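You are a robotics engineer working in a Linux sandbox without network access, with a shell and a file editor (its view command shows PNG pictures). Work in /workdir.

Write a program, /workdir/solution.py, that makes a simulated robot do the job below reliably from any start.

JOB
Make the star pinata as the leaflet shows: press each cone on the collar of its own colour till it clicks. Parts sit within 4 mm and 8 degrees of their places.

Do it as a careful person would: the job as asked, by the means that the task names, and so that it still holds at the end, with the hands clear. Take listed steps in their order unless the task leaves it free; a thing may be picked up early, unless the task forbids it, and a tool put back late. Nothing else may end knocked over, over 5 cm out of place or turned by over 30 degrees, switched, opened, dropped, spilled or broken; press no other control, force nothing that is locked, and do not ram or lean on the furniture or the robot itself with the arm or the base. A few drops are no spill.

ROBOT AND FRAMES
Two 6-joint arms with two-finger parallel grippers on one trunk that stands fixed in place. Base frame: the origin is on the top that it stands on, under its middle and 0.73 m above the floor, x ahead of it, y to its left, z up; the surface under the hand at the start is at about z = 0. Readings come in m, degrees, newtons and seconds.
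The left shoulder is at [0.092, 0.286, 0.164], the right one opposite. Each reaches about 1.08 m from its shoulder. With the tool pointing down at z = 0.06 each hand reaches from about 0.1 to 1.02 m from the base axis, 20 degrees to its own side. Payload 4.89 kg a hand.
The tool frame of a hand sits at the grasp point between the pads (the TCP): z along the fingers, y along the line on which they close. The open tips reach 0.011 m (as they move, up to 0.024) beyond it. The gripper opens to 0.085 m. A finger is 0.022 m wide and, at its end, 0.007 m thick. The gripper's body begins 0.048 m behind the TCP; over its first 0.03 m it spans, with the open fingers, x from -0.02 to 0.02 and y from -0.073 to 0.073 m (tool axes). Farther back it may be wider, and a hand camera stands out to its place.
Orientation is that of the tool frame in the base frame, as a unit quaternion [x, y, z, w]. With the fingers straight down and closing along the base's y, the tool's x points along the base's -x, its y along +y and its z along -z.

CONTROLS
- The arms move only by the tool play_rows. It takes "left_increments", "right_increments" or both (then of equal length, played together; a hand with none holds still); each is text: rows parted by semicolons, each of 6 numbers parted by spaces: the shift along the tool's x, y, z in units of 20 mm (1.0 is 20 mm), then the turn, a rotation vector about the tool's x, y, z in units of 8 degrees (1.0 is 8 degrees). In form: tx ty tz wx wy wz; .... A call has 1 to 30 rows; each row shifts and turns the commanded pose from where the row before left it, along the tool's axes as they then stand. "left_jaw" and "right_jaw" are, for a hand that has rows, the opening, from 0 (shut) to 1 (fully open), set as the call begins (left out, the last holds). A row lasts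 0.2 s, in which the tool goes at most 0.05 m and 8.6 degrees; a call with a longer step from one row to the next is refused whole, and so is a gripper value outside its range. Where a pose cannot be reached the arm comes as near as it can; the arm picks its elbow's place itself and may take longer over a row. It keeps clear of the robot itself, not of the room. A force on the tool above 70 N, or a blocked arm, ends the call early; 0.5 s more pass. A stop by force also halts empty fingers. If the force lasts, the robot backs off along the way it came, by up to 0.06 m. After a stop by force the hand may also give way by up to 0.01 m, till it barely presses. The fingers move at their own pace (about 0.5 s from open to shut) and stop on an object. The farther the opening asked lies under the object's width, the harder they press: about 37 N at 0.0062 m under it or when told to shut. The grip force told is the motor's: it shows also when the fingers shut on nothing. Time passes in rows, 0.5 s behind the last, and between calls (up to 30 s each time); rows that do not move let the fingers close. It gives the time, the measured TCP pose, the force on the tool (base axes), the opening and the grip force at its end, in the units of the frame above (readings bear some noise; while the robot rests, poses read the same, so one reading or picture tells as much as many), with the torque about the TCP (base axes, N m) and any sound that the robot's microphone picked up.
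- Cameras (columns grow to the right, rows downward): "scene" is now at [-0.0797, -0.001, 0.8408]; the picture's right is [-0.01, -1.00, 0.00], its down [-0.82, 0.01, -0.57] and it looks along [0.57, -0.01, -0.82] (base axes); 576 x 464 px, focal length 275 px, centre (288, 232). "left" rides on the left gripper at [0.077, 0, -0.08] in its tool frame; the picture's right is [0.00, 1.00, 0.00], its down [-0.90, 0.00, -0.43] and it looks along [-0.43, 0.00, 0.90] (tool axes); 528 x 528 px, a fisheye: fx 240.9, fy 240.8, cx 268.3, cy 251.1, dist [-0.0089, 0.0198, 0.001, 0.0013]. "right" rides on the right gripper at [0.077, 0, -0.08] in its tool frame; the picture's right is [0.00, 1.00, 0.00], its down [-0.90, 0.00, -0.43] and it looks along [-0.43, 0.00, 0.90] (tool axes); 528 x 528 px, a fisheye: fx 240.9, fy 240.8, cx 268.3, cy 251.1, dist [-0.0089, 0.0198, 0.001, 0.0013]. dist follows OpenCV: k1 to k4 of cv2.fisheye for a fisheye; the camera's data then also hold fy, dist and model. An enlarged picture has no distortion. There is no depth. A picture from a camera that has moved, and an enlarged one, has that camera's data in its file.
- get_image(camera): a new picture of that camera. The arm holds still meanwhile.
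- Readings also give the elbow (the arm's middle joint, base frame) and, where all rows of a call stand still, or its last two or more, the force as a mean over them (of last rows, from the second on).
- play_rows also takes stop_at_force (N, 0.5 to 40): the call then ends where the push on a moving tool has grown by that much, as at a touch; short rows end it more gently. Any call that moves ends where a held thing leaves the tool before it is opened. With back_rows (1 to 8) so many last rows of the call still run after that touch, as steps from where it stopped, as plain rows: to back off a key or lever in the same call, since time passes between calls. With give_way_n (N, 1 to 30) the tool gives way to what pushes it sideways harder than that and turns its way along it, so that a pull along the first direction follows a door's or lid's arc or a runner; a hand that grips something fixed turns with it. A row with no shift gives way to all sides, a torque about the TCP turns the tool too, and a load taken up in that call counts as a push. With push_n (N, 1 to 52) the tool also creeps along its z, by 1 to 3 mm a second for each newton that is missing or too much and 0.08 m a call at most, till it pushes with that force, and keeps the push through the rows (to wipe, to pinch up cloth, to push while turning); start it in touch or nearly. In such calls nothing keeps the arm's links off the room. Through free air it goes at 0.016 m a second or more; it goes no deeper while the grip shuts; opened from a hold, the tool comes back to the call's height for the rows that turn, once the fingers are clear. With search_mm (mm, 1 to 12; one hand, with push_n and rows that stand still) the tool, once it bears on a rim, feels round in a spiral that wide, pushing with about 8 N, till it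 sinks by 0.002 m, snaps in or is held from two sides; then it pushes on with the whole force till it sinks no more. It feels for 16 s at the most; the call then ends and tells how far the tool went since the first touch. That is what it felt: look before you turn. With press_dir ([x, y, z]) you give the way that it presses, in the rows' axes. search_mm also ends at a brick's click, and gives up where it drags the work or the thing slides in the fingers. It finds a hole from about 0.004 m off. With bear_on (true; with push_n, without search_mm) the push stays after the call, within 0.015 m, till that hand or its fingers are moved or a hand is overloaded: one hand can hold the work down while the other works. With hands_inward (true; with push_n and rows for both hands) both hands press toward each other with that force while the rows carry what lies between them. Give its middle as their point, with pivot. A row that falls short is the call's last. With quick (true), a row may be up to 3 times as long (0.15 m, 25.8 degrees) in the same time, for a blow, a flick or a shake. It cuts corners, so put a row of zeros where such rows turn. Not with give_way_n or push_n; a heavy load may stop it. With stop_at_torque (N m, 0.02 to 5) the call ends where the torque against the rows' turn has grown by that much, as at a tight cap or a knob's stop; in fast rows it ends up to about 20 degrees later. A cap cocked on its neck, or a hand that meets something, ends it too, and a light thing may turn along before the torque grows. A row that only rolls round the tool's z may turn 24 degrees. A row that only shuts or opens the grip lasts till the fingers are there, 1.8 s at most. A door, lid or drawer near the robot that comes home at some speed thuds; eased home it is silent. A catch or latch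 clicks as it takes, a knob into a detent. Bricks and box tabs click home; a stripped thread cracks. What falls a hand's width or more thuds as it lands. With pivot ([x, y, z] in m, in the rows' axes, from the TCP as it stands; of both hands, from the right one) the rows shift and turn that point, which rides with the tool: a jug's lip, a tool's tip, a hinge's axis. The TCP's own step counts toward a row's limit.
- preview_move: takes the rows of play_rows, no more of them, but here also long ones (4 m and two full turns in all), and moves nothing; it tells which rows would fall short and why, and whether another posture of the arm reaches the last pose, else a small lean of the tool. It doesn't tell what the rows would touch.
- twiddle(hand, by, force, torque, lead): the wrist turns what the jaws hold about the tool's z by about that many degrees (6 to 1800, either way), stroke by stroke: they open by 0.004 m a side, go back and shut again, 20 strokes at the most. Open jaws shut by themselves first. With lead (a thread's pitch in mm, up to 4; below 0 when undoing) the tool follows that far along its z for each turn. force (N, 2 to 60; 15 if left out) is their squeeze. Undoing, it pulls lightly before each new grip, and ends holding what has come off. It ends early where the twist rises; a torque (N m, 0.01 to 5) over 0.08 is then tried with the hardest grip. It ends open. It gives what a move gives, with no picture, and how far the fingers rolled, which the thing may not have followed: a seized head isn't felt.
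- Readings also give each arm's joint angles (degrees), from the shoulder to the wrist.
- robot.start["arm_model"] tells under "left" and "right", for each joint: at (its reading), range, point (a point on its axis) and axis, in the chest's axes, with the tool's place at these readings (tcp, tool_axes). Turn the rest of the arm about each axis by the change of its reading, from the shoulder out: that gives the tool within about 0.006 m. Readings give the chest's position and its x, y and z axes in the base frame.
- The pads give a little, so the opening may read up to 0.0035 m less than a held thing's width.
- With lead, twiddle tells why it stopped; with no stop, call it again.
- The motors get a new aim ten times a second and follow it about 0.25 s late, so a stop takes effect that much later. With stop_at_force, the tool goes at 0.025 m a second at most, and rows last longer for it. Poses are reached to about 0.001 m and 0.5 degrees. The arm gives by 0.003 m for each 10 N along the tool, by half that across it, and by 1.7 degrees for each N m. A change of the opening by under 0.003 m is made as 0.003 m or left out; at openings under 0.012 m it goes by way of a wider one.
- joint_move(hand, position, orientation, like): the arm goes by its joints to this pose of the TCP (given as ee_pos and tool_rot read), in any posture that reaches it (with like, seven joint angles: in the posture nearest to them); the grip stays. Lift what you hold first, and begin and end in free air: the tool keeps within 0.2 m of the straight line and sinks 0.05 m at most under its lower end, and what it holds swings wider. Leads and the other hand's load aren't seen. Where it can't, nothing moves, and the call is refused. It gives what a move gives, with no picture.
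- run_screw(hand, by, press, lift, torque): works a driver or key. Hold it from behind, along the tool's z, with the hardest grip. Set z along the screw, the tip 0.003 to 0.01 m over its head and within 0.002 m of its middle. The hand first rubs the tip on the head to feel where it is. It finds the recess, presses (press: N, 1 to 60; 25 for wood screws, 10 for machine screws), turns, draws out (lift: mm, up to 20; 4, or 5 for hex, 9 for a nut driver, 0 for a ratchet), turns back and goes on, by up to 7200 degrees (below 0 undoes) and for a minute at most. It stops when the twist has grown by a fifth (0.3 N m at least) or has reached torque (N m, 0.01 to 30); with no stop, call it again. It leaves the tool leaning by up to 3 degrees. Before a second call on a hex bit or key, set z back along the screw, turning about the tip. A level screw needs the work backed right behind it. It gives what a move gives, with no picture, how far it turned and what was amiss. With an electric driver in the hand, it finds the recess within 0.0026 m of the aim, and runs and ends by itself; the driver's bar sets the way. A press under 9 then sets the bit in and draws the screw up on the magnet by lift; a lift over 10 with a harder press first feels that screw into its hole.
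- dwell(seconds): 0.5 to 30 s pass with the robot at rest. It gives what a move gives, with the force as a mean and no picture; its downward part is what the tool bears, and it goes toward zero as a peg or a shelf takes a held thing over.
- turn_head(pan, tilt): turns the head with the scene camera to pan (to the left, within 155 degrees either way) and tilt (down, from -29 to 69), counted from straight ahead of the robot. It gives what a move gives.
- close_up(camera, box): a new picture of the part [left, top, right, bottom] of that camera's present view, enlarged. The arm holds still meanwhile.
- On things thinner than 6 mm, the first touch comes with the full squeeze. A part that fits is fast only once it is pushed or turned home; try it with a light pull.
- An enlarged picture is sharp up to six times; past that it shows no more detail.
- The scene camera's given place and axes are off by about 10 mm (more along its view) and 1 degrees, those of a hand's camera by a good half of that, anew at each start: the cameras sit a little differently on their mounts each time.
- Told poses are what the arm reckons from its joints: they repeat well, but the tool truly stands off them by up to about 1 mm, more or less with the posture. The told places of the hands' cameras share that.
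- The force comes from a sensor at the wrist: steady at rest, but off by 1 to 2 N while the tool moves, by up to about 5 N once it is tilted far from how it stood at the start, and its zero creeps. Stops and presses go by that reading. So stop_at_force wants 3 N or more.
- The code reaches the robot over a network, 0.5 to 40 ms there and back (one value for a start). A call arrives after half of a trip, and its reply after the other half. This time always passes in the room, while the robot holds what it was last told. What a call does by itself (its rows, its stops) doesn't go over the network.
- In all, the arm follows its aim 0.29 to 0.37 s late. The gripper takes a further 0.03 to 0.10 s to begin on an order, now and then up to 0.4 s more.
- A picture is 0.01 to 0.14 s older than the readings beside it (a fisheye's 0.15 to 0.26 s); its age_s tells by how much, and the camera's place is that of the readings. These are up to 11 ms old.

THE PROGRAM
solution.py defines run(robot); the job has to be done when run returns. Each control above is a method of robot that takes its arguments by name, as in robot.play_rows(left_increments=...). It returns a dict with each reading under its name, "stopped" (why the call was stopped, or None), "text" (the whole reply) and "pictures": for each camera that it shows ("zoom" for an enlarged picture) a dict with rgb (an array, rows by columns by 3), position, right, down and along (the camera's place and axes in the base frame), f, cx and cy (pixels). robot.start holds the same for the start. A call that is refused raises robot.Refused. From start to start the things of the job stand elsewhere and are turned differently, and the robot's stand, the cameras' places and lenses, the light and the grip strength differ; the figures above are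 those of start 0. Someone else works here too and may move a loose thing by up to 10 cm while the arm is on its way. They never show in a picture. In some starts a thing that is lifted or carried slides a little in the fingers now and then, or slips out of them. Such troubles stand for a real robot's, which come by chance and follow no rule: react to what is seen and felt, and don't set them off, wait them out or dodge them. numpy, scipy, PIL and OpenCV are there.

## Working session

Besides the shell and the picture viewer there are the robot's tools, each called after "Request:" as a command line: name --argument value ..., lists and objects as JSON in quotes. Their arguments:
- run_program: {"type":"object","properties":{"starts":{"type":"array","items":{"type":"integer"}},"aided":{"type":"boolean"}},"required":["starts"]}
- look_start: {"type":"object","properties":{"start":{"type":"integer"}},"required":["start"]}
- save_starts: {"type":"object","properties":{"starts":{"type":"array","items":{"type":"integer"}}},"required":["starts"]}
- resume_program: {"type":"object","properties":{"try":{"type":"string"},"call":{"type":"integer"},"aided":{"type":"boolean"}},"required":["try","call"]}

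Start 0 reads:
t: 0.0
left_ee_pos: [0.6233, 0.4143, 0.321]
left_tool_rot: [0.0, 1.0, 0.0, 0.0]
left_force: [0.0, 0.0, 0.0]
left_moment: [0.0, 0.0, 0.0]
left_gripper_width: 0.0853
left_gripper_force: 0.0
left_joint angles: [-13.2, 7.6, 0.0, 85.7, 93.2, 90.0, -13.2]
left_elbow: [0.1159, 0.426, 0.585]
right_ee_pos: [0.601, -0.2154, 0.3035]
right_tool_rot: [0.0, 1.0, 0.001, -0.001]
right_force: [0.0, 0.0, 0.0]
right_moment: [0.0, 0.0, 0.0]
right_gripper_width: 0.0853
right_gripper_force: 0.1
right_joint angles: [7.3, 9.8, 0.0, 85.6, 95.3, 89.9, 7.3]
right_elbow: [0.1312, -0.4039, 0.5829]
chest position: [0.0, 0.0001, 0.164]
chest axes: [[1.0, 0.0, 0.0], [0.0, 1.0, 0.0], [0.0, 0.0, 1.0]]
head pan, tilt: [-0.8, 55.3]
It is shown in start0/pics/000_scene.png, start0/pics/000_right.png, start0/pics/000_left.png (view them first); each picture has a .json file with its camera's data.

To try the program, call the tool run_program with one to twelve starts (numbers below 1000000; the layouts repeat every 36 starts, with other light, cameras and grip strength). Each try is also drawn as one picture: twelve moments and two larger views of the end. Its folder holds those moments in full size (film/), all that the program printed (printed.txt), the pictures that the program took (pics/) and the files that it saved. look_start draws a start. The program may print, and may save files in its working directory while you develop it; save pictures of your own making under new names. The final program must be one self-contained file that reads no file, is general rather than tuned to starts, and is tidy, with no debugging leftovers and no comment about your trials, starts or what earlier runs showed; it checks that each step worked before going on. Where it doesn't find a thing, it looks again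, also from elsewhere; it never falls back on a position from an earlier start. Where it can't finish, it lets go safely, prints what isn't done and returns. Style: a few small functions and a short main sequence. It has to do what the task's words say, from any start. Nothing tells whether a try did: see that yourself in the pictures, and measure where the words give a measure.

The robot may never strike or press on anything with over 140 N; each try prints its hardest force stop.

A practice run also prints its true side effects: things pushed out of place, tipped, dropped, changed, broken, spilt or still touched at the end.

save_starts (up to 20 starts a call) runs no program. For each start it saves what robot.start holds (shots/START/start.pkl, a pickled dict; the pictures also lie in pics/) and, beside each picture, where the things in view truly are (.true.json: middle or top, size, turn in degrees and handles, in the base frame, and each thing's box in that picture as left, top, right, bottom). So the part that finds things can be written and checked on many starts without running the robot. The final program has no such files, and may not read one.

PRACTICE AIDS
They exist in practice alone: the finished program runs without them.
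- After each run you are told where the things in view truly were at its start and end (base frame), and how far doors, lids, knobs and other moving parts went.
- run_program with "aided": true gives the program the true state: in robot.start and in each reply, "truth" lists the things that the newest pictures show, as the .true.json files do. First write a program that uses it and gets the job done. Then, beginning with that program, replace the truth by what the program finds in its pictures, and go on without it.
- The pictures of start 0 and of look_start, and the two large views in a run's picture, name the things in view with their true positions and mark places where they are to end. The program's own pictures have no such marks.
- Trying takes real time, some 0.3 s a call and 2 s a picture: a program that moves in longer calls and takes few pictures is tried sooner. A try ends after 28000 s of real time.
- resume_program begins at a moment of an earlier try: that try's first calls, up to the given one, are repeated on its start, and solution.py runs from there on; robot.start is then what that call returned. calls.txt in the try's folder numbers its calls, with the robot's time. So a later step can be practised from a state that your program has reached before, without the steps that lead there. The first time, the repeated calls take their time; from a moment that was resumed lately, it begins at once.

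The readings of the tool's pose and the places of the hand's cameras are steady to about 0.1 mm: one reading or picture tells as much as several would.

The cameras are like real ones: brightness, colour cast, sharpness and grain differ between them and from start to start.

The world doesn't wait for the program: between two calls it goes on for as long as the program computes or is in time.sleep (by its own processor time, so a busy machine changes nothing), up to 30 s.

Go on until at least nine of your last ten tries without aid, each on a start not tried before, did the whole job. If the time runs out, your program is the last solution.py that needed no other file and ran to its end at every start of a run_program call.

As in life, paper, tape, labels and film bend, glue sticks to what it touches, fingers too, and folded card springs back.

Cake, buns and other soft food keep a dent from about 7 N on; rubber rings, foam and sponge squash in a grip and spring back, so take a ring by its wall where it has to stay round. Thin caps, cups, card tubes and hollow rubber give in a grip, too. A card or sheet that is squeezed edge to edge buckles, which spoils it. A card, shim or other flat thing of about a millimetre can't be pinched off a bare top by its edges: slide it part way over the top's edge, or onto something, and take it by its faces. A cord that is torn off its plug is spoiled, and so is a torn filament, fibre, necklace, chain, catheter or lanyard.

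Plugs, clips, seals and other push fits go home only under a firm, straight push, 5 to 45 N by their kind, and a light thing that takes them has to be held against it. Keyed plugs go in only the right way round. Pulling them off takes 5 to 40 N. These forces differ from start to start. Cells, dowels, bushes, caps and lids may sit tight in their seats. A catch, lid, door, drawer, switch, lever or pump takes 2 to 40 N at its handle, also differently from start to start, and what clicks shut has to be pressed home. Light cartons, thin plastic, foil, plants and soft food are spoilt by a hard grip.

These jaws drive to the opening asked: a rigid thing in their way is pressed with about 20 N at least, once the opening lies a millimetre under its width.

```bash
cd /workdir; ls -laR . | head -50; for f in start0/pics/*.json; do echo $f; cat $f; echo; done; nproc; free -g; python3 -c "import cv2, scipy, numpy; print(cv2.__version__, scipy.__version__, numpy.__version__)"
```

```text
.:
total 16
drwxr-xr-x  4 agent agent 4096 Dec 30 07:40 .
drwxr-xr-x 22 root  root  4096 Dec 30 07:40 ..
drwxr-xr-x  2 agent agent 4096 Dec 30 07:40 pics
drwxr-xr-x  3 agent agent 4096 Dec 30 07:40 start0

./pics:
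total 8
drwxr-xr-x 2 agent agent 4096 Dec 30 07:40 .
drwxr-xr-x 4 agent agent 4096 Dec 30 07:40 ..

./start0:
total 12
drwxr-xr-x 3 agent agent 4096 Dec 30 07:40 .
drwxr-xr-x 4 agent agent 4096 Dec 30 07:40 ..
drwxr-xr-x 2 agent agent 4096 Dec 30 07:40 pics

./start0/pics:
total 1164
drwxr-xr-x 2 agent agent   4096 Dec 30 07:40 .
drwxr-xr-x 3 agent agent   4096 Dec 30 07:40 ..
-rw-r--r-- 1 agent agent    267 Jan  1  1970 000_left.json
-rw-r--r-- 1 agent agent 406397 Jan  1  1970 000_left.png
-rw-r--r-- 1 agent agent    271 Jan  1  1970 000_right.json
-rw-r--r-- 1 agent agent 326837 Jan  1  1970 000_right.png
-rw-r--r-- 1 agent agent    199 Jan  1  1970 000_scene.json
-rw-r--r-- 1 agent agent 432521 Jan  1  1970 000_scene.png
start0/pics/000_left.json
{"position": [0.546, 0.4141, 0.4016], "right": [-0.0019, 1.0, -0.0009], "down": [0.9027, 0.0021, 0.4302], "along": [0.4302, 0.0, -0.9027], "f": 240.9, "cx": 268.3, "cy": 251.1, "fy": 240.8, "dist": [-0.0089, 0.0198, 0.001, 0.0013], "model": "fisheye", "age_s": 0.194}
start0/pics/000_right.json
{"position": [0.5234, -0.2157, 0.3837], "right": [-0.0022, 1.0, 0.0005], "down": [0.9031, 0.0017, 0.4292], "along": [0.4292, 0.0015, -0.9031], "f": 240.9, "cx": 268.3, "cy": 251.1, "fy": 240.8, "dist": [-0.0089, 0.0198, 0.001, 0.0013], "model": "fisheye", "age_s": 0.233}
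start0/pics/000_scene.json
{"position": [-0.0797, -0.001, 0.8408], "right": [-0.0132, -0.9999, 0.0], "down": [-0.8223, 0.0109, -0.569], "along": [0.5689, -0.0075, -0.8224], "f": 275.3, "cx": 288.0, "cy": 232.0, "age_s": 0.046}
2
               total        used        free      shared  buff/cache   available
Mem:               3           0           3           0           0           3
Swap:              0           0           0
4.12.0 1.16.1 2.3.5
```

View /workdir/start0/pics/000_scene.png

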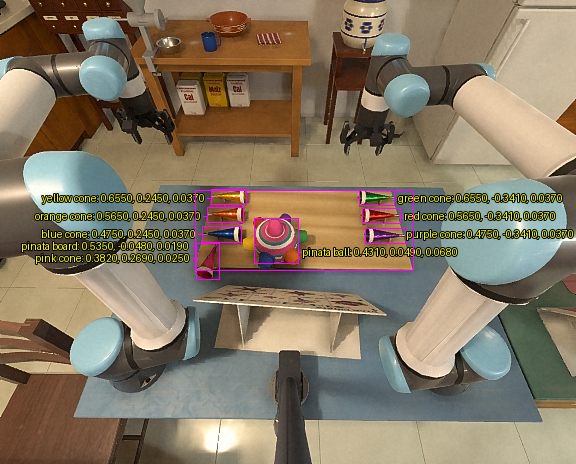

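View /workdir/start0/pics/000_right.png

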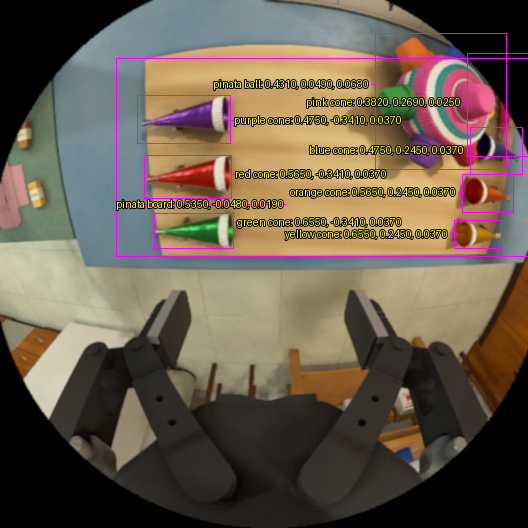

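View /workdir/start0/pics/000_left.png

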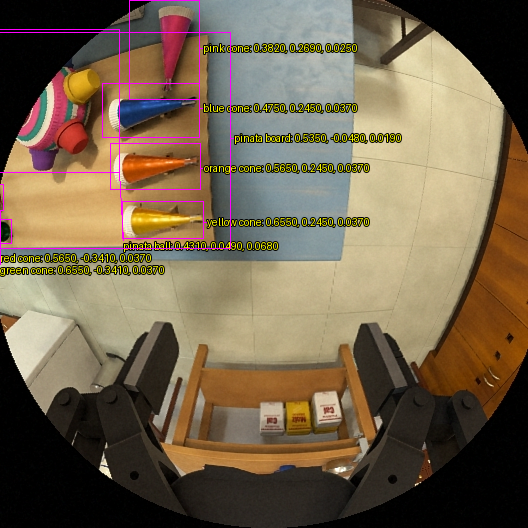

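Request:
save_starts --starts '[0,1,2,3,4,5,6,7,8,9,10,11,12,13,14,15,16,17,18,19]'

```text
shots/0: start.pkl, pics/000_scene.true.json, pics/000_right.true.json, pics/000_left.true.json
shots/1: start.pkl, pics/000_scene.true.json, pics/000_right.true.json, pics/000_left.true.json
shots/2: start.pkl, pics/000_scene.true.json, pics/000_right.true.json, pics/000_left.true.json
shots/3: start.pkl, pics/000_scene.true.json, pics/000_right.true.json, pics/000_left.true.json
shots/4: start.pkl, pics/000_scene.true.json, pics/000_right.true.json, pics/000_left.true.json
shots/5: start.pkl, pics/000_scene.true.json, pics/000_right.true.json, pics/000_left.true.json
shots/6: start.pkl, pics/000_scene.true.json, pics/000_right.true.json, pics/000_left.true.json
shots/7: start.pkl, pics/000_scene.true.json, pics/000_right.true.json, pics/000_left.true.json
shots/8: start.pkl, pics/000_scene.true.json, pics/000_right.true.json, pics/000_left.true.json
shots/9: start.pkl, pics/000_scene.true.json, pics/000_right.true.json, pics/000_left.true.json
shots/10: start.pkl, pics/000_scene.true.json, pics/000_right.true.json, pics/000_left.true.json
shots/11: start.pkl, pics/000_scene.true.json, pics/000_right.true.json, pics/000_left.true.json
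shots/12: start.pkl, pics/000_scene.true.json, pics/000_right.true.json, pics/000_left.true.json
shots/13: start.pkl, pics/000_scene.true.json, pics/000_right.true.json, pics/000_left.true.json
shots/14: start.pkl, pics/000_scene.true.json, pics/000_right.true.json, pics/000_left.true.json
shots/15: start.pkl, pics/000_scene.true.json, pics/000_right.true.json, pics/000_left.true.json
shots/16: start.pkl, pics/000_scene.true.json, pics/000_right.true.json, pics/000_left.true.json
shots/17: start.pkl, pics/000_scene.true.json, pics/000_right.true.json, pics/000_left.true.json
shots/18: start.pkl, pics/000_scene.true.json, pics/000_right.true.json, pics/000_left.true.json
shots/19: start.pkl, pics/000_scene.true.json, pics/000_right.true.json, pics/000_left.true.json
```

Request:
look_start --start 1

```text
t: 0.0
left_ee_pos: [0.4561, 0.3265, 0.3366]
left_tool_rot: [0.0, 1.0, 0.0, 0.0]
left_force: [0.0, 0.0, 0.0]
left_moment: [0.0, 0.0, 0.0]
left_gripper_width: 0.0851
left_gripper_force: 0.0
left_joint angles: [-5.9, -14.7, 0.0, 104.2, 89.5, 90.0, -5.9]
left_elbow: [-0.0462, 0.4017, 0.5751]
right_ee_pos: [0.5549, -0.084, 0.3316]
right_tool_rot: [0.0, 1.0, 0.0, 0.0]
right_force: [0.0, 0.0, 0.0]
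right_moment: [0.0, 0.0, 0.0]
right_gripper_width: 0.0851
right_gripper_force: 0.0
right_joint angles: [21.2, 12.3, 0.0, 78.5, 90.9, 90.0, 21.2]
right_elbow: [0.1421, -0.3811, 0.579]
chest position: [0.0002, -0.0, 0.1639]
chest axes: [[1.0, 0.0, 0.0], [0.0, 1.0, 0.0], [0.0, 0.0, 1.0]]
head pan, tilt: [1.6, 51.9]
pictures: runs/002_start1/pics/000_scene.png, runs/002_start1/pics/000_right.png, runs/002_start1/pics/000_left.png
```

```bash
cd /workdir; ls shots/0 shots/0/pics; cat shots/0/pics/000_scene.true.json; echo; cat shots/1/pics/000_scene.true.json; python3 -c "
import pickle
s=pickle.load(open('shots/0/start.pkl','rb'))
for k,v in s.items():
    if k!='pictures': print(k,':',v)
for k,v in s['pictures'].items(): print(k,{a:(b if a!='rgb' else b.shape) for a,b in v.items()})
"
```

```text
shots/0:
pics
start.pkl

shots/0/pics:
000_left.json
000_left.png
000_left.true.json
000_right.json
000_right.png
000_right.true.json
000_scene.json
000_scene.png
000_scene.true.json
{"time_s": 0.0, "things": [{"name": "pinata ball", "centre": [0.431, 0.049, 0.068], "size": [0.147, 0.147, 0.118], "yaw": 40.0, "tilt": 0, "foot_top_z": [0.009, 0.127], "box": [254, 218, 298, 263]}, {"name": "red cone", "centre": [0.565, -0.341, 0.037], "size": [0.055, 0.055, 0.131], "yaw": 90.0, "tilt": 90, "foot_top_z": [0.009, 0.064], "box": [362, 208, 400, 223]}, {"name": "yellow cone", "centre": [0.655, 0.245, 0.037], "size": [0.055, 0.055, 0.131], "yaw": 90.0, "tilt": 90, "foot_top_z": [0.009, 0.064], "box": [211, 189, 246, 204]}, {"name": "blue cone", "centre": [0.475, 0.245, 0.037], "size": [0.055, 0.055, 0.131], "yaw": 90.0, "tilt": 90, "foot_top_z": [0.009, 0.064], "box": [202, 226, 241, 242]}, {"name": "orange cone", "centre": [0.565, 0.245, 0.037], "size": [0.055, 0.055, 0.131], "yaw": 90.0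, "tilt": 90, "foot_top_z": [0.009, 0.064], "box": [207, 207, 243, 222]}, {"name": "green cone", "centre": [0.655, -0.341, 0.037], "size": [0.055, 0.055, 0.131], "yaw": 90.0, "tilt": 90, "foot_top_z": [0.009, 0.064], "box": [359, 190, 394, 205]}, {"name": "purple cone", "centre": [0.475, -0.341, 0.037], "size": [0.055, 0.055, 0.131], "yaw": 90.0, "tilt": 90, "foot_top_z": [0.009, 0.064], "box": [365, 228, 406, 243]}, {"name": "pink cone", "centre": [0.382, 0.269, 0.025], "size": [0.055, 0.055, 0.131], "yaw": -9.0, "tilt": 97, "foot_top_z": [-0.01, 0.06], "box": [196, 243, 219, 279]}, {"name": "pinata board", "centre": [0.535, -0.048, 0.019], "size": [0.74, 0.36, 0.038], "yaw": 90.0, "tilt": 0, "foot_top_z": [0.0, 0.038], "box": [195, 190, 413, 270]}]}
{"time_s": 0.0, "things": [{"name": "pinata ball", "centre": [0.46, 0.116, 0.068], "size": [0.147, 0.147, 0.118], "yaw": 77.0, "tilt": 0, "foot_top_z": [0.009, 0.127], "box": [239, 226, 276, 263]}, {"name": "red cone", "centre": [0.565, -0.241, 0.037], "size": [0.055, 0.055, 0.131], "yaw": 90.0, "tilt": 90, "foot_top_z": [0.009, 0.064], "box": [325, 224, 355, 236]}, {"name": "yellow cone", "centre": [0.655, 0.345, 0.037], "size": [0.055, 0.055, 0.131], "yaw": 90.0, "tilt": 90, "foot_top_z": [0.009, 0.064], "box": [199, 208, 229, 220]}, {"name": "blue cone", "centre": [0.475, 0.345, 0.037], "size": [0.055, 0.055, 0.131], "yaw": 90.0, "tilt": 90, "foot_top_z": [0.009, 0.064], "box": [188, 239, 222, 252]}, {"name": "orange cone", "centre": [0.565, 0.345, 0.037], "size": [0.055, 0.055, 0.131], "yaw": 90.0, "tilt": 90, "foot_top_z": [0.009, 0.064], "box": [194, 222, 226, 235]}, {"name": "green cone", "centre": [0.655, -0.241, 0.037], "size": [0.055, 0.055, 0.131], "yaw": 90.0, "tilt": 90, "foot_top_z": [0.009, 0.064], "box": [323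, 209, 353, 221]}, {"name": "purple cone", "centre": [0.475, -0.241, 0.037], "size": [0.055, 0.055, 0.131], "yaw": 90.0, "tilt": 90, "foot_top_z": [0.009, 0.064], "box": [327, 240, 360, 253]}, {"name": "pink cone", "centre": [0.7, 0.202, 0.023], "size": [0.055, 0.055, 0.131], "yaw": -18.0, "tilt": 101, "foot_top_z": [-0.017, 0.063], "box": [234, 201, 253, 221]}, {"name": "pinata board", "centre": [0.535, 0.052, 0.019], "size": [0.74, 0.36, 0.038], "yaw": 90.0, "tilt": 0, "foot_top_z": [0.0, 0.038], "box": [181, 208, 365, 277]}, {"name": "pinata leaflet", "centre": [0.221, 0.118, 0.133], "size": [0.42, 0.193, 0.265], "yaw": 94.0, "tilt": 0, "foot_top_z": [0.0, 0.265], "box": [160, 281, 322, 339]}]}stopped : None
text : t: 0.0
left_ee_pos: [0.6233, 0.4143, 0.321]
left_tool_rot: [0.0, 1.0, 0.0, 0.0]
left_force: [0.0, 0.0, 0.0]
left_moment: [0.0, 0.0, 0.0]
left_gripper_width: 0.0853
left_gripper_force: 0.0
left_joint angles: [-13.2, 7.6, 0.0, 85.7, 93.2, 90.0, -13.2]
left_elbow: [0.1159, 0.426, 0.585]
right_ee_pos: [0.601, -0.2154, 0.3035]
right_tool_rot: [0.0, 1.0, 0.001, -0.001]
right_force: [0.0, 0.0, 0.0]
right_moment: [0.0, 0.0, 0.0]
right_gripper_width: 0.0853
right_gripper_force: 0.1
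right_joint angles: [7.3, 9.8, 0.0, 85.6, 95.3, 89.9, 7.3]
right_elbow: [0.1312, -0.4039, 0.5829]
chest position: [0.0, 0.0001, 0.164]
chest axes: [[1.0, 0.0, 0.0], [0.0, 1.0, 0.0], [0.0, 0.0, 1.0]]
head pan, tilt: [-0.8, 55.3]
t : 0.0
left_ee_pos : [0.6233, 0.4143, 0.321]
left_tool_rot : [0.0, 1.0, 0.0, 0.0]
left_force : [0.0, 0.0, 0.0]
left_moment : [0.0, 0.0, 0.0]
left_gripper_width : 0.0853
left_gripper_force : 0.0
left_joint angles : [-13.2, 7.6, 0.0, 85.7, 93.2, 90.0, -13.2]
left_elbow : [0.1159, 0.426, 0.585]
right_ee_pos : [0.601, -0.2154, 0.3035]
right_tool_rot : [0.0, 1.0, 0.001, -0.001]
right_force : [0.0, 0.0, 0.0]
right_moment : [0.0, 0.0, 0.0]
right_gripper_width : 0.0853
right_gripper_force : 0.1
right_joint angles : [7.3, 9.8, 0.0, 85.6, 95.3, 89.9, 7.3]
right_elbow : [0.1312, -0.4039, 0.5829]
chest position : [0.0, 0.0001, 0.164]
chest axes : [[1.0, 0.0, 0.0], [0.0, 1.0, 0.0], [0.0, 0.0, 1.0]]
head pan, tilt : [-0.8, 55.3]
arm_model : {'left': {'at': [-13.2, 7.56, 0.0, 85.67, 93.2, 89.99, -13.18], 'range': [[-170.0, 170.0], [-95.0, 112.0], [0.0, 0.0], [2.0, 164.0], [-66.0, 273.0], [-170.0, 170.0], [-175.0, 175.0]], 'point': [[0.06, 0.42, 0.0], [0.0915, 0.2856, 0.0], [0.0915, 0.2856, 0.0], [0.116, 0.426, 0.4213], [0.497, 0.5153, 0.3993], [0.526, 0.3917, 0.3993], [0.6234, 0.4145, 0.2992]], 'axis': [[0.0, 0.0, -1.0], [-0.2284, 0.9736, 0.0], [0.0, 0.0, 0.0], [-0.2284, 0.9736, 0.0], [0.2284, -0.9736, 0.0], [0.9736, 0.2284, -0.0005], [0.0004, 0.0004, 1.0]], 'slides': [False, False, False, False, False, False, False], 'tcp': [0.6233, 0.4144, 0.1572], 'tool_axes': [[-1.0, -0.0003, 0.0004], [-0.0003, 1.0, -0.0004], [-0.0004, -0.0004, -1.0]]}, 'right': {'at': [7.29, 9.82, 0.0, 85.59, 95.35, 89.93, 7.26], 'range': [[-170.0, 170.0], [-95.0, 112.0], [0.0, 0.0], [2.0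, 164.0], [-66.0, 273.0], [-170.0, 170.0], [-175.0, 175.0]], 'point': [[0.06, -0.42, 0.0], [0.0425, -0.2831, 0.0], [0.0425, -0.2831, 0.0], [0.131, -0.4039, 0.4188], [0.5181, -0.3544, 0.3818], [0.502, -0.2284, 0.3818], [0.6011, -0.2156, 0.2817]], 'axis': [[0.0, 0.0, 1.0], [-0.1268, 0.9919, 0.0], [0.0, 0.0, 0.0], [-0.1268, 0.9919, 0.0], [0.1268, -0.9919, 0.0], [-0.9919, -0.1268, 0.0011], [-0.0013, 0.001, -1.0]], 'slides': [False, False, False, False, False, False, False], 'tcp': [0.6009, -0.2155, 0.1397], 'tool_axes': [[-1.0, -0.0005, 0.0013], [-0.0005, 1.0, 0.001], [-0.0013, 0.001, -1.0]]}}
scene {'position': array([-0.0797, -0.001 ,  0.8408]), 'right': array([-0.0132, -0.9999,  0.    ]), 'down': array([-0.8223,  0.0109, -0.569 ]), 'along': array([ 0.5689, -0.0075, -0.8224]), 'f': 275.3, 'cx': 288.0, 'cy': 232.0, 'age_s': 0.046, 'rgb': (464, 576, 3)}
right {'position': array([ 0.5234, -0.2157,  0.3837]), 'right': array([-2.2e-03,  1.0e+00,  5.0e-04]), 'down': array([0.9031, 0.0017, 0.4292]), 'along': array([ 0.4292,  0.0015, -0.9031]), 'f': 240.9, 'cx': 268.3, 'cy': 251.1, 'fy': 240.8, 'dist': array([-0.0089,  0.0198,  0.001 ,  0.0013]), 'model': 'fisheye', 'age_s': 0.233, 'rgb': (528, 528, 3)}
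left {'position': array([0.546 , 0.4141, 0.4016]), 'right': array([-1.9e-03,  1.0e+00, -9.0e-04]), 'down': array([0.9027, 0.0021, 0.4302]), 'along': array([ 0.4302,  0.    , -0.9027]), 'f': 240.9, 'cx': 268.3, 'cy': 251.1, 'fy': 240.8, 'dist': array([-0.0089,  0.0198,  0.001 ,  0.0013]), 'model': 'fisheye', 'age_s': 0.194, 'rgb': (528, 528, 3)}
```

```bash
cd /workdir; python3 -c "
from PIL import Image
ims=[Image.open(f'shots/{i}/pics/000_scene.png').crop((130,130,450,370)).resize((480,360),Image.LANCZOS) for i in range(12)]
W=Image.new('RGB',(480*4,360*3))
for i,m in enumerate(ims): W.paste(m,(480*(i%4),360*(i//4)))
W.save('m_scene.png')
"
```

```text
(no output)
```

View /workdir/m_scene.png

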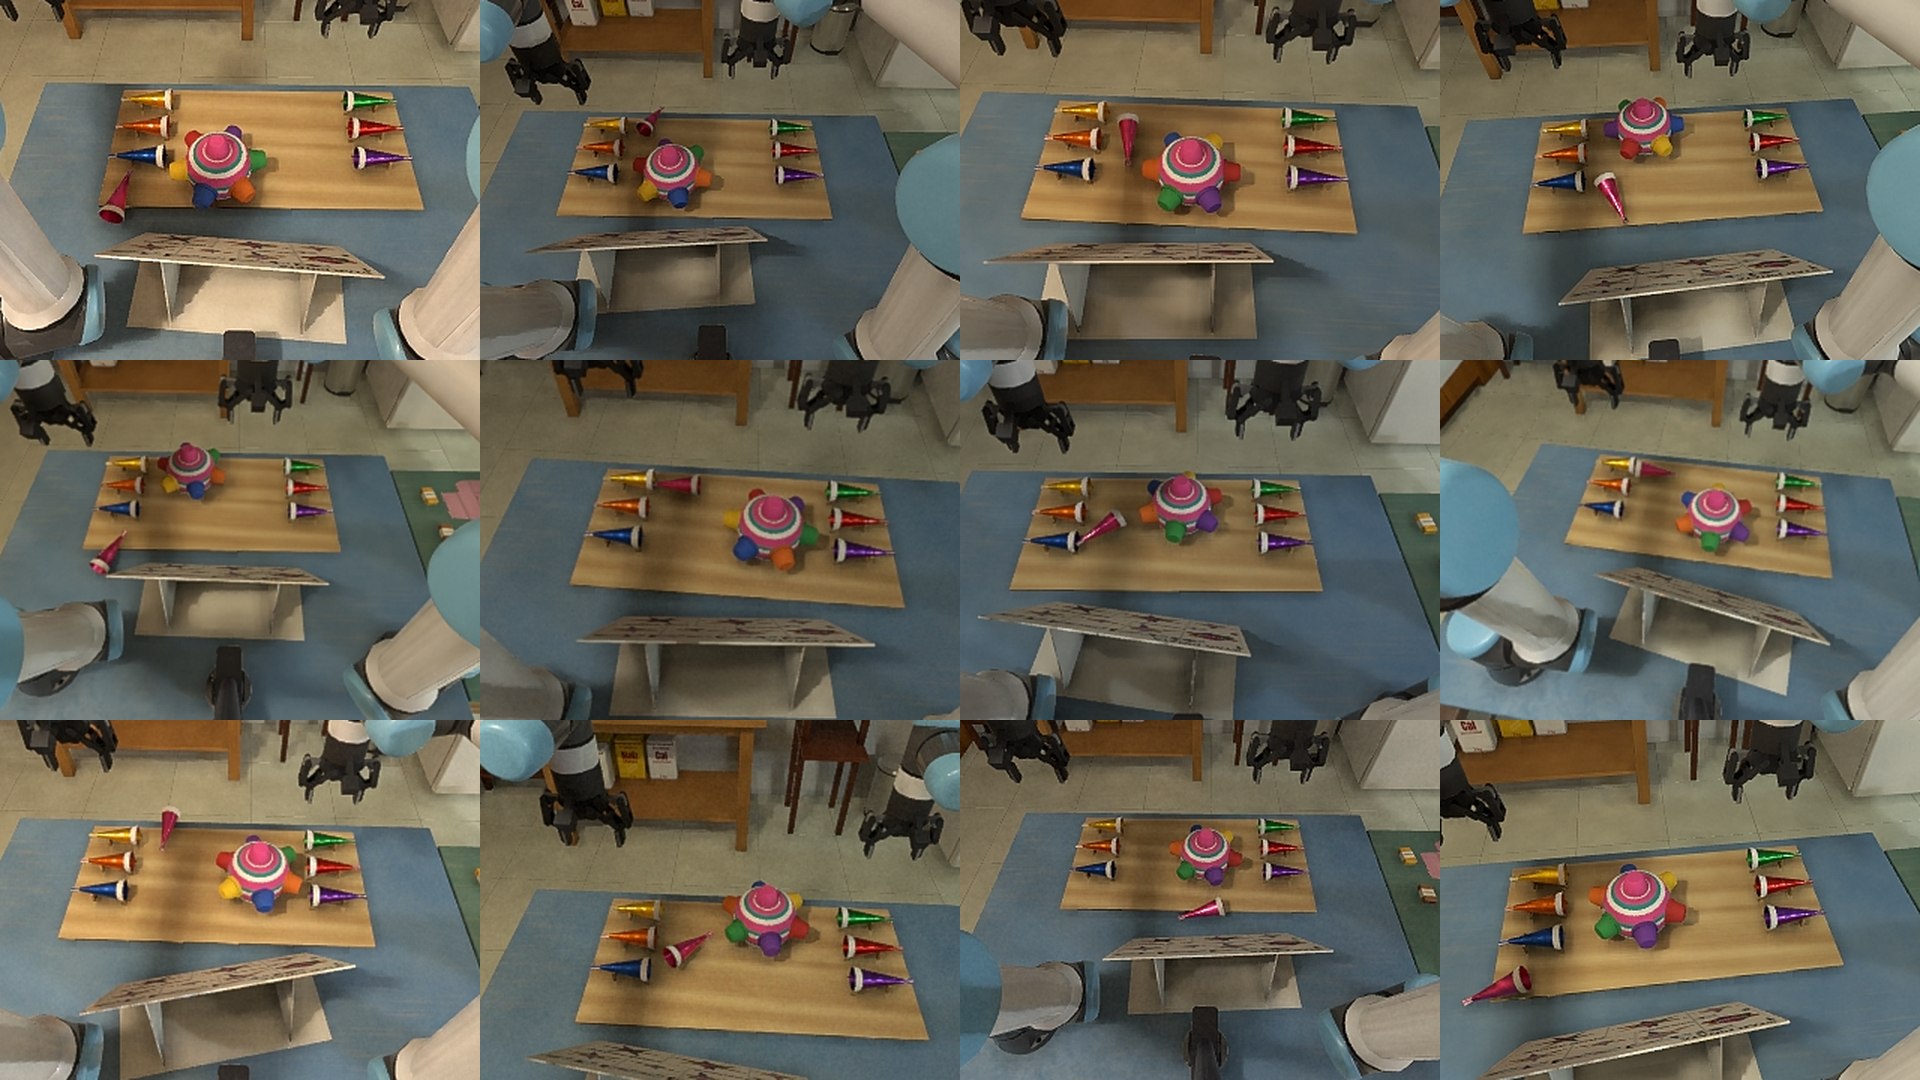

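Request:
save_starts --starts '[20,21,22,23,24,25,26,27,28,29,30,31,32,33,34,35]'

```text
shots/20: start.pkl, pics/000_scene.true.json, pics/000_right.true.json, pics/000_left.true.json
shots/21: start.pkl, pics/000_scene.true.json, pics/000_right.true.json, pics/000_left.true.json
shots/22: start.pkl, pics/000_scene.true.json, pics/000_right.true.json, pics/000_left.true.json
shots/23: start.pkl, pics/000_scene.true.json, pics/000_right.true.json, pics/000_left.true.json
shots/24: start.pkl, pics/000_scene.true.json, pics/000_right.true.json, pics/000_left.true.json
shots/25: start.pkl, pics/000_scene.true.json, pics/000_right.true.json, pics/000_left.true.json
shots/26: start.pkl, pics/000_scene.true.json, pics/000_right.true.json, pics/000_left.true.json
shots/27: start.pkl, pics/000_scene.true.json, pics/000_right.true.json, pics/000_left.true.json
shots/28: start.pkl, pics/000_scene.true.json, pics/000_right.true.json, pics/000_left.true.json
shots/29: start.pkl, pics/000_scene.true.json, pics/000_right.true.json, pics/000_left.true.json
shots/30: start.pkl, pics/000_scene.true.json, pics/000_right.true.json, pics/000_left.true.json
shots/31: start.pkl, pics/000_scene.true.json, pics/000_right.true.json, pics/000_left.true.json
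shots/32: start.pkl, pics/000_scene.true.json, pics/000_right.true.json, pics/000_left.true.json
shots/33: start.pkl, pics/000_scene.true.json, pics/000_right.true.json, pics/000_left.true.json
shots/34: start.pkl, pics/000_scene.true.json, pics/000_right.true.json, pics/000_left.true.json
shots/35: start.pkl, pics/000_scene.true.json, pics/000_right.true.json, pics/000_left.true.json
```

```bash
cd /workdir; python3 -c "
import json,pickle,numpy as np
for i in range(36):
    T={}
    for c in ['scene','left','right']:
        for t in json.load(open(f'shots/{i}/pics/000_{c}.true.json'))['things']: T[t['name']]=t
    s=pickle.load(open(f'shots/{i}/start.pkl','rb'))
    f=lambda n:(T[n]['centre'],T[n]['yaw'],T[n]['tilt']) if n in T else None
    print(i,'ball',f('pinata ball'),'pink',f('pink cone'),'board',f('pinata board'),'leaf',f('pinata leaflet'),'red',f('red cone')[0], [k for k in T if 'cone' not in k and 'pinata' not in k])
"
```

```text
0 ball ([0.431, 0.049, 0.068], 40.0, 0) pink ([0.382, 0.269, 0.025], -9.0, 97) board ([0.535, -0.048, 0.019], 90.0, 0) leaf None red [0.565, -0.341, 0.037] []
1 ball ([0.46, 0.116, 0.068], 77.0, 0) pink ([0.7, 0.202, 0.023], -18.0, 101) board ([0.535, 0.052, 0.019], 90.0, 0) leaf ([0.221, 0.118, 0.133], 94.0, 0) red [0.565, -0.241, 0.037] []
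2 ball ([0.461, 0.046, 0.068], -90.0, 0) pink ([0.569, 0.21, 0.027], -173.0, 98) board ([0.535, 0.052, 0.019], 90.0, 0) leaf ([0.215, 0.119, 0.133], 93.0, 0) red [0.565, -0.241, 0.037] []
3 ball ([0.619, 0.018, 0.068], 152.0, 0) pink ([0.418, 0.101, 0.027], -156.0, 98) board ([0.535, -0.048, 0.019], 90.0, 0) leaf ([0.164, -0.059, 0.133], 92.0, 0) red [0.565, -0.341, 0.037] []
4 ball ([0.606, 0.127, 0.068], 74.0, 0) pink ([0.346, 0.332, 0.022], -21.0, 94) board ([0.535, 0.052, 0.019], 90.0, 0) leaf ([0.212, 0.022, 0.133], 88.0, 0) red [0.565, -0.241, 0.037] []
5 ball ([0.505, -0.071, 0.068], 19.0, 0) pink ([0.652, 0.174, 0.028], 154.0, 96) board ([0.535, 0.002, 0.019], 90.0, 0) leaf None red [0.565, -0.291, 0.037] []
6 ball ([0.568, 0.022, 0.068], -70.0, 0) pink ([0.514, 0.233, 0.028], 60.0, 96) board ([0.535, 0.052, 0.019], 90.0, 0) leaf ([0.203, 0.11, 0.133], 82.0, 0) red [0.565, -0.241, 0.037] []
7 ball ([0.47, 0.009, 0.068], -62.0, 0) pink ([0.649, 0.209, 0.026], -16.0, 99) board ([0.535, 0.052, 0.019], 90.0, 0) leaf ([0.186, 0.003, 0.133], 81.0, 0) red [0.565, -0.241, 0.037] []
8 ball ([0.519, -0.045, 0.068], 68.0, 0) pink ([0.689, 0.209, 0.025], 175.0, 97) board ([0.535, 0.052, 0.019], 90.0, 0) leaf ([0.199, 0.03, 0.133], 102.0, 0) red [0.565, -0.241, 0.037] []
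9 ball ([0.621, -0.083, 0.068], -113.0, 0) pink ([0.555, 0.092, 0.027], -44.0, 98) board ([0.535, -0.048, 0.019], 90.0, 0) leaf None red [0.565, -0.341, 0.037] []
10 ball ([0.515, 0.001, 0.068], -102.0, 0) pink ([0.342, 0.014, 0.022], 103.0, 102) board None leaf ([0.183, -0.019, 0.133], 93.0, 0) red [0.565, -0.241, 0.037] []
11 ball ([0.522, 0.011, 0.068], -111.0, 0) pink ([0.37, 0.309, 0.023], 153.0, 102) board ([0.535, -0.048, 0.019], 90.0, 0) leaf None red [0.565, -0.341, 0.037] []
12 ball ([0.58, 0.026, 0.068], -148.0, 0) pink ([0.366, 0.13, 0.027], -91.0, 98) board ([0.485, 0.002, 0.019], 90.0, 0) leaf ([0.176, -0.028, 0.133], 86.0, 0) red [0.515, -0.291, 0.037] []
13 ball ([0.429, -0.042, 0.068], -9.0, 0) pink ([0.324, 0.139, 0.024], 31.0, 96) board ([0.485, 0.002, 0.019], 90.0, 0) leaf None red [0.515, -0.291, 0.037] []
14 ball ([0.435, 0.043, 0.068], -126.0, 0) pink ([0.396, 0.207, 0.027], -95.0, 98) board ([0.535, 0.052, 0.019], 90.0, 0) leaf ([0.174, 0.039, 0.133], 87.0, 0) red [0.565, -0.241, 0.037] []
15 ball ([0.63, 0.039, 0.068], -102.0, 0) pink ([0.469, 0.126, 0.027], 123.0, 98) board ([0.535, -0.048, 0.019], 90.0, 0) leaf None red [0.565, -0.341, 0.037] []
16 ball ([0.567, 0.078, 0.068], 156.0, 0) pink ([0.404, 0.128, 0.027], -134.0, 98) board ([0.485, 0.002, 0.019], 90.0, 0) leaf ([0.179, 0.033, 0.133], 88.0, 0) red [0.515, -0.291, 0.037] []
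17 ball ([0.441, -0.071, 0.068], -147.0, 0) pink ([0.579, 0.005, 0.027], 101.0, 98) board ([0.535, -0.048, 0.019], 90.0, 0) leaf None red [0.565, -0.341, 0.037] []
18 ball ([0.566, 0.055, 0.068], -152.0, 0) pink ([0.361, 0.341, 0.023], 93.0, 102) board ([0.535, 0.052, 0.019], 90.0, 0) leaf None red [0.565, -0.241, 0.037] []
19 ball ([0.489, -0.02, 0.068], -59.0, 0) pink ([0.73, 0.092, 0.019], -60.0, 111) board ([0.535, -0.048, 0.019], 90.0, 0) leaf ([0.202, 0.083, 0.133], 101.0, 0) red [0.565, -0.341, 0.037] []
20 ball ([0.492, 0.09, 0.068], -133.0, 0) pink ([0.356, 0.338, 0.023], -31.0, 94) board ([0.535, 0.052, 0.019], 90.0, 0) leaf ([0.205, -0.011, 0.133], 98.0, 0) red [0.565, -0.241, 0.037] []
21 ball ([0.563, -0.002, 0.068], -29.0, 0) pink ([0.341, 0.019, 0.022], -142.0, 94) board ([0.535, -0.048, 0.019], 90.0, 0) leaf None red [0.565, -0.341, 0.037] []
22 ball ([0.437, 0.127, 0.068], 38.0, 0) pink ([0.397, 0.352, 0.027], -119.0, 98) board ([0.535, 0.052, 0.019], 90.0, 0) leaf None red [0.565, -0.241, 0.037] []
23 ball ([0.604, 0.063, 0.068], 78.0, 0) pink ([0.343, 0.343, 0.022], -103.0, 102) board ([0.535, 0.052, 0.019], 90.0, 0) leaf ([0.197, -0.004, 0.133], 96.0, 0) red [0.565, -0.241, 0.037] []
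24 ball ([0.435, 0.048, 0.068], -20.0, 0) pink ([0.582, 0.197, 0.027], -64.0, 98) board ([0.535, 0.052, 0.019], 90.0, 0) leaf ([0.201, 0.005, 0.133], 93.0, 0) red [0.565, -0.241, 0.037] []
25 ball ([0.516, 0.023, 0.068], -2.0, 0) pink ([0.613, 0.168, 0.027], -45.0, 98) board ([0.485, 0.052, 0.019], 90.0, 0) leaf None red [0.515, -0.241, 0.037] []
26 ball ([0.585, 0.008, 0.068], -22.0, 0) pink ([0.444, 0.113, 0.027], -41.0, 98) board ([0.535, 0.052, 0.019], 90.0, 0) leaf ([0.2, -0.002, 0.133], 92.0, 0) red [0.565, -0.241, 0.037] []
27 ball ([0.464, 0.056, 0.068], 131.0, 0) pink ([0.357, 0.244, 0.023], 28.0, 95) board ([0.535, 0.052, 0.019], 90.0, 0) leaf ([0.19, 0.084, 0.133], 86.0, 0) red [0.565, -0.241, 0.037] []
28 ball ([0.466, 0.041, 0.068], 36.0, 0) pink ([0.314, 0.155, 0.03], -150.0, 95) board ([0.485, 0.002, 0.019], 90.0, 0) leaf None red [0.515, -0.291, 0.037] []
29 ball ([0.526, 0.022, 0.068], -168.0, 0) pink ([0.365, 0.355, 0.024], -4.0, 96) board ([0.535, 0.102, 0.019], 90.0, 0) leaf ([0.21, 0.102, 0.133], 90.0, 0) red [0.565, -0.191, 0.037] []
30 ball ([0.636, -0.054, 0.068], 25.0, 0) pink ([0.651, 0.155, 0.027], -40.0, 98) board ([0.535, 0.002, 0.019], 90.0, 0) leaf None red [0.565, -0.291, 0.037] []
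31 ball ([0.562, 0.106, 0.068], -58.0, 0) pink ([0.351, 0.164, 0.022], 78.0, 102) board ([0.535, 0.052, 0.019], 90.0, 0) leaf ([0.203, 0.021, 0.133], 88.0, 0) red [0.565, -0.241, 0.037] []
32 ball ([0.446, -0.045, 0.068], 44.0, 0) pink ([0.586, 0.122, 0.027], -167.0, 98) board ([0.485, 0.002, 0.019], 90.0, 0) leaf ([0.186, -0.134, 0.133], 91.0, 0) red [0.515, -0.291, 0.037] []
33 ball ([0.582, 0.142, 0.068], -79.0, 0) pink ([0.363, 0.267, 0.023], 167.0, 102) board ([0.535, 0.052, 0.019], 90.0, 0) leaf ([0.217, -0.014, 0.133], 85.0, 0) red [0.565, -0.241, 0.037] []
34 ball ([0.626, 0.005, 0.068], -110.0, 0) pink ([0.384, 0.228, 0.027], -79.0, 98) board ([0.535, -0.048, 0.019], 90.0, 0) leaf None red [0.565, -0.341, 0.037] []
35 ball ([0.607, -0.081, 0.068], -143.0, 0) pink ([0.468, 0.124, 0.028], 16.0, 96) board ([0.535, -0.048, 0.019], 90.0, 0) leaf None red [0.565, -0.341, 0.037] []
```

```bash
mkdir -p /workdir/dev; cd /workdir; cat > dev/base.py <<'EOF'
import numpy as np, cv2
from scipy.spatial.transform import Rotation as Rot
from PIL import Image

class Bot:
    def __init__(s, robot):
        s.r = robot; s.last = robot.start
    def pose(s, h):
        return np.array(s.last[h+'_ee_pos']), Rot.from_quat(s.last[h+'_tool_rot']).as_matrix()
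    def call(s, name, **k):
        o = getattr(s.r, name)(**k)
        if 'left_ee_pos' in o or 'right_ee_pos' in o:
            s.last = {**s.last, **o}
        return o
    def rows(s, h, p, R, step=0.04, turn=8, n=None):
        p0, R0 = s.pose(h)
        w = Rot.from_matrix(R0.T @ R).as_rotvec()
        n = n or int(max(1, np.ceil(np.linalg.norm(p-p0)/step), np.ceil(np.degrees(np.linalg.norm(w))/turn)))
        out = []
        for i in range(n):
            Ri = R0 @ Rot.from_rotvec(w*i/n).as_matrix()
            out.append(np.r_[Ri.T @ (p-p0)/n/0.02, np.degrees(w)/n/8])
        return out
    def move(s, h, p, R=None, jaw=None, step=0.04, turn=8, **k):
        p = np.array(p, float)
        if R is None: R = s.pose(h)[1]
        rows = s.rows(h, p, R, step, turn)
        for i in range(0, len(rows), 30):
            a = {h+'_increments': txt(rows[i:i+30])}
            if jaw is not None: a[h+'_jaw'] = jaw
            o = s.call('play_rows', **a, **k)
            if o['stopped']: break
        return o
    def jaw(s, h, w):
        return s.call('play_rows', **{h+'_increments': '0 0 0 0 0 0', h+'_jaw': w})

def txt(rows):
    return '; '.join(' '.join('%.5f' % v for v in r) for r in rows)
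def Rz(a): return Rot.from_euler('z', a, degrees=True).as_matrix()
def Ry(a): return Rot.from_euler('y', a, degrees=True).as_matrix()
def Rx(a): return Rot.from_euler('x', a, degrees=True).as_matrix()
DOWN = np.diag([-1., 1, -1])
EOF
cat > dev/e1.py <<'EOF'
def run(robot):
    b = Bot(robot)
    print(robot.start.keys())
    print(robot.start.get('truth'))
    o=b.move('right', [0.62,-0.02,0.25], Ry(85)@DOWN)
    print(o['text']); print(o.keys(), o['pictures'].keys())
    o=robot.get_image(camera='right'); print(o['text'], o.keys())
    o=robot.close_up(camera='right', box=[130,110,400,380]); print(o['text'], {k:v for k,v in o['pictures']['zoom'].items() if k!='rgb'}, o['pictures']['zoom']['rgb'].shape)
    o=robot.close_up(camera='scene', box=[240,200,320,280]); print(o['text'], {k:v for k,v in o['pictures']['zoom'].items() if k!='rgb'}, o['pictures']['zoom']['rgb'].shape)
    o=robot.close_up(camera='scene', box=[190,180,420,290]); print(o['text'], {k:v for k,v in o['pictures']['zoom'].items() if k!='rgb'}, o['pictures']['zoom']['rgb'].shape)
    o=robot.close_up(camera='left', box=[100,80,210,190]); print(o['text'], {k:v for k,v in o['pictures']['zoom'].items() if k!='rgb'}, o['pictures']['zoom']['rgb'].shape)
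EOF
cat dev/base.py dev/e1.py > solution.py
```

```text
(no output)
```

Request:
run_program --starts '[0]' --aided true

```text
start 0: the program ran to its end; ended at 3 s after 6 calls; force stops 0; side effects: none; picture: runs/004_start0/film.png
truly, at the start (base frame, m): pinata ball middle [0.431, 0.049, 0.068], turned 40.0 degrees; red cone middle [0.565, -0.341, 0.037], turned 90.0 degrees; yellow cone middle [0.655, 0.245, 0.037], turned 90.0 degrees; blue cone middle [0.475, 0.245, 0.037], turned 90.0 degrees; orange cone middle [0.565, 0.245, 0.037], turned 90.0 degrees; green cone middle [0.655, -0.341, 0.037], turned 90.0 degrees; purple cone middle [0.475, -0.341, 0.037], turned 90.0 degrees; pink cone middle [0.382, 0.269, 0.025], turned -9.0 degrees; pinata board middle [0.535, -0.048, 0.019], turned 90.0 degrees
truly, at the end (base frame, m): pinata ball middle [0.431, 0.049, 0.068], turned 40.0 degrees; red cone middle [0.565, -0.341, 0.037], turned 90.0 degrees; yellow cone middle [0.655, 0.245, 0.037], turned 90.0 degrees; blue cone middle [0.475, 0.245, 0.037], turned 90.0 degrees; orange cone middle [0.565, 0.245, 0.037], turned 90.0 degrees; green cone middle [0.655, -0.341, 0.037], turned 90.0 degrees; purple cone middle [0.475, -0.341, 0.037], turned 90.0 degrees; pink cone middle [0.382, 0.269, 0.025], turned -9.0 degrees; pinata board middle [0.535, -0.048, 0.019], turned 90.0 degrees
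85.7, 93.2, 90.0, -13.2]
left_elbow: [0.1159, 0.426, 0.585]
right_ee_pos: [0.6128, -0.0899, 0.2686]
right_tool_rot: [-0.002, 0.89, 0.0, -0.456]
right_force: [-0.6, -0.5, -1.8]
right_moment: [-0.01, 0.13, -0.08]
right_gripper_width: 0.0853
right_gripper_force: 0.1
right_joint angles: [14.4, 64.1, 0.0, 5.0, 15.6, 78.4, 8.3]
right_elbow: [0.4291, -0.3179, 0.3499]
right hand out of reach, approached as far as the arm can: row 8 (row 8: joint 3 at its end (1 is at the shoulder); short by 0.018 m and 7.0 degrees)
right joints allow a turn about the tool's z of: [160.0, -180.0]
chest position: [0.0, 0.0001, 0.164]
chest axes: [[1.0, 0.0, 0.0], [0.0, 1.0, 0.0], [0.0, 0.0, 1.0]]
head pan, tilt: [-0.8, 55.3]
dict_keys(['stopped', 'text', 't', 'left_ee_pos', 'left_tool_rot', 'left_force', 'left_moment', 'left_gripper_width', 'left_gripper_force', 'left_joint angles', 'left_elbow', 'right_ee_pos', 'right_tool_rot', 'right_force', 'right_moment', 'right_gripper_width', 'right_gripper_force', 'right_joint angles', 'right_elbow', 'right hand out of reach, approached as far as the arm can', "right joints allow a turn about the tool's z of", 'chest position', 'chest axes', 'head pan, tilt', 'truth', 'pictures']) dict_keys([])
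taken dict_keys(['stopped', 'text', 'taken', 'truth', 'pictures'])
1.51 times; it has an f, cx and cy of its own {'position': array([ 0.632 , -0.0903,  0.3777]), 'right': array([-0.0045,  1.    ,  0.0019]), 'down': array([ 0.8761,  0.0049, -0.4821]), 'along': array([-4.821e-01, -5.000e-04, -8.761e-01]), 'f': 364.8, 'cx': 272.1, 'cy': 278.9, 'age_s': 0.236} (528, 528, 3)
5.80 times; it has an f, cx and cy of its own {'position': array([-0.0796, -0.001 ,  0.8408]), 'right': array([-0.0132, -0.9999,  0.    ]), 'down': array([-0.8223,  0.0108, -0.569 ]), 'along': array([ 0.5689, -0.0075, -0.8223]), 'f': 1596.7, 'cx': 334.4, 'cy': 185.6, 'age_s': 0.037} (464, 576, 3)
2.50 times; it has an f, cx and cy of its own {'position': array([-0.0797, -0.001 ,  0.8408]), 'right': array([-0.0132, -0.9999,  0.    ]), 'down': array([-0.8223,  0.0108, -0.569 ]), 'along': array([ 0.5689, -0.0075, -0.8223]), 'f': 689.4, 'cx': 245.4, 'cy': 224.5, 'age_s': 0.023} (464, 576, 3)
2.71 times; it has an f, cx and cy of its own {'position': array([0.5459, 0.4139, 0.4016]), 'right': array([-1.8e-03,  1.0e+00, -9.0e-04]), 'down': array([0.9027, 0.0021, 0.4303]), 'along': array([ 4.303e-01, -1.000e-04, -9.027e-01]), 'f': 652.7, 'cx': 690.9, 'cy': 700.7, 'age_s': 0.201} (528, 528, 3)
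```

```bash
cd /workdir; ls runs/004_start0 runs/004_start0/pics; cat runs/004_start0/calls.txt; head -c 3000 runs/004_start0/printed.txt
```

```text
runs/004_start0:
calls.txt
film
film.png
pics
printed.txt
solution.py

runs/004_start0/pics:
000_left.json
000_left.png
000_right.json
000_right.png
000_scene.json
000_scene.png
002_right.json
002_right.png
003_zoom.json
003_zoom.png
004_zoom.json
004_zoom.png
005_zoom.json
005_zoom.png
006_zoom.json
006_zoom.png
1 2.5 s play_rows
2 2.5 s get_image
3 2.6 s close_up
4 2.6 s close_up
5 2.6 s close_up
6 2.6 s close_up
dict_keys(['stopped', 'text', 't', 'left_ee_pos', 'left_tool_rot', 'left_force', 'left_moment', 'left_gripper_width', 'left_gripper_force', 'left_joint angles', 'left_elbow', 'right_ee_pos', 'right_tool_rot', 'right_force', 'right_moment', 'right_gripper_width', 'right_gripper_force', 'right_joint angles', 'right_elbow', 'chest position', 'chest axes', 'head pan, tilt', 'truth', 'pictures', 'arm_model'])
[{'name': 'pinata ball', 'centre': [0.431, 0.049, 0.068], 'size': [0.147, 0.147, 0.118], 'yaw': 40.0, 'tilt': 0, 'foot_top_z': [0.009, 0.127]}, {'name': 'red cone', 'centre': [0.565, -0.341, 0.037], 'size': [0.055, 0.055, 0.131], 'yaw': 90.0, 'tilt': 90, 'foot_top_z': [0.009, 0.064]}, {'name': 'yellow cone', 'centre': [0.655, 0.245, 0.037], 'size': [0.055, 0.055, 0.131], 'yaw': 90.0, 'tilt': 90, 'foot_top_z': [0.009, 0.064]}, {'name': 'blue cone', 'centre': [0.475, 0.245, 0.037], 'size': [0.055, 0.055, 0.131], 'yaw': 90.0, 'tilt': 90, 'foot_top_z': [0.009, 0.064]}, {'name': 'orange cone', 'centre': [0.565, 0.245, 0.037], 'size': [0.055, 0.055, 0.131], 'yaw': 90.0, 'tilt': 90, 'foot_top_z': [0.009, 0.064]}, {'name': 'green cone', 'centre': [0.655, -0.341, 0.037], 'size': [0.055, 0.055, 0.131], 'yaw': 90.0, 'tilt':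 90, 'foot_top_z': [0.009, 0.064]}, {'name': 'purple cone', 'centre': [0.475, -0.341, 0.037], 'size': [0.055, 0.055, 0.131], 'yaw': 90.0, 'tilt': 90, 'foot_top_z': [0.009, 0.064]}, {'name': 'pink cone', 'centre': [0.382, 0.269, 0.025], 'size': [0.055, 0.055, 0.131], 'yaw': -9.0, 'tilt': 97, 'foot_top_z': [-0.01, 0.06]}, {'name': 'pinata board', 'centre': [0.535, -0.048, 0.019], 'size': [0.74, 0.36, 0.038], 'yaw': 90.0, 'tilt': 0, 'foot_top_z': [0.0, 0.038]}]
t: 2.5
left_ee_pos: [0.6233, 0.4142, 0.321]
left_tool_rot: [0.0, 1.0, 0.0, 0.0]
left_force: [0.5, 0.1, 0.2]
left_moment: [-0.01, 0.07, 0.0]
left_gripper_width: 0.0853
left_gripper_force: 0.0
left_joint angles: [-13.2, 7.5, 0.0, 85.7, 93.2, 90.0, -13.2]
left_elbow: [0.1159, 0.426, 0.585]
right_ee_pos: [0.6128, -0.0899, 0.2686]
right_tool_rot: [-0.002, 0.89, 0.0, -0.456]
right_force: [-0.6, -0.5, -1.8]
right_moment: [-0.01, 0.13, -0.08]
right_gripper_width: 0.0853
right_gripper_force: 0.1
right_joint angles: [14.4, 64.1, 0.0, 5.0, 15.6, 78.4, 8.3]
right_elbow: [0.4291, -0.3179, 0.3499]
right hand out of reach, approached as far as the arm can: row 8 (row 8: joint 3 at its end (1 is at the shoulder); short by 0.018 m and 7.0 degrees)
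right joints allow a turn about the tool's z of: [160.0, -180.0]
chest position: [0.0, 0.0001, 0.164]
chest axes: [[1.0, 0.0, 0.0], [0.0, 1.0, 0.0], [0.0, 0.0, 1.0]]
head pan, tilt: [-0.8, 55.3]
dict_keys(['stopped', 'text', 't', 'left_ee_pos', 'left_tool_rot', 'left_force', 'left_moment', 'left_gripper_width', 'left_gripper_force', 'left_joint angles', 'left_elbow', 'right_ee_pos', 'right_tool_rot', 'right_force', 'right_moment', 'right_gripper_width', 'right_gripper_force', 'right_joint angles', 'right_elbow', 'right hand out of reach, approached as far as
```

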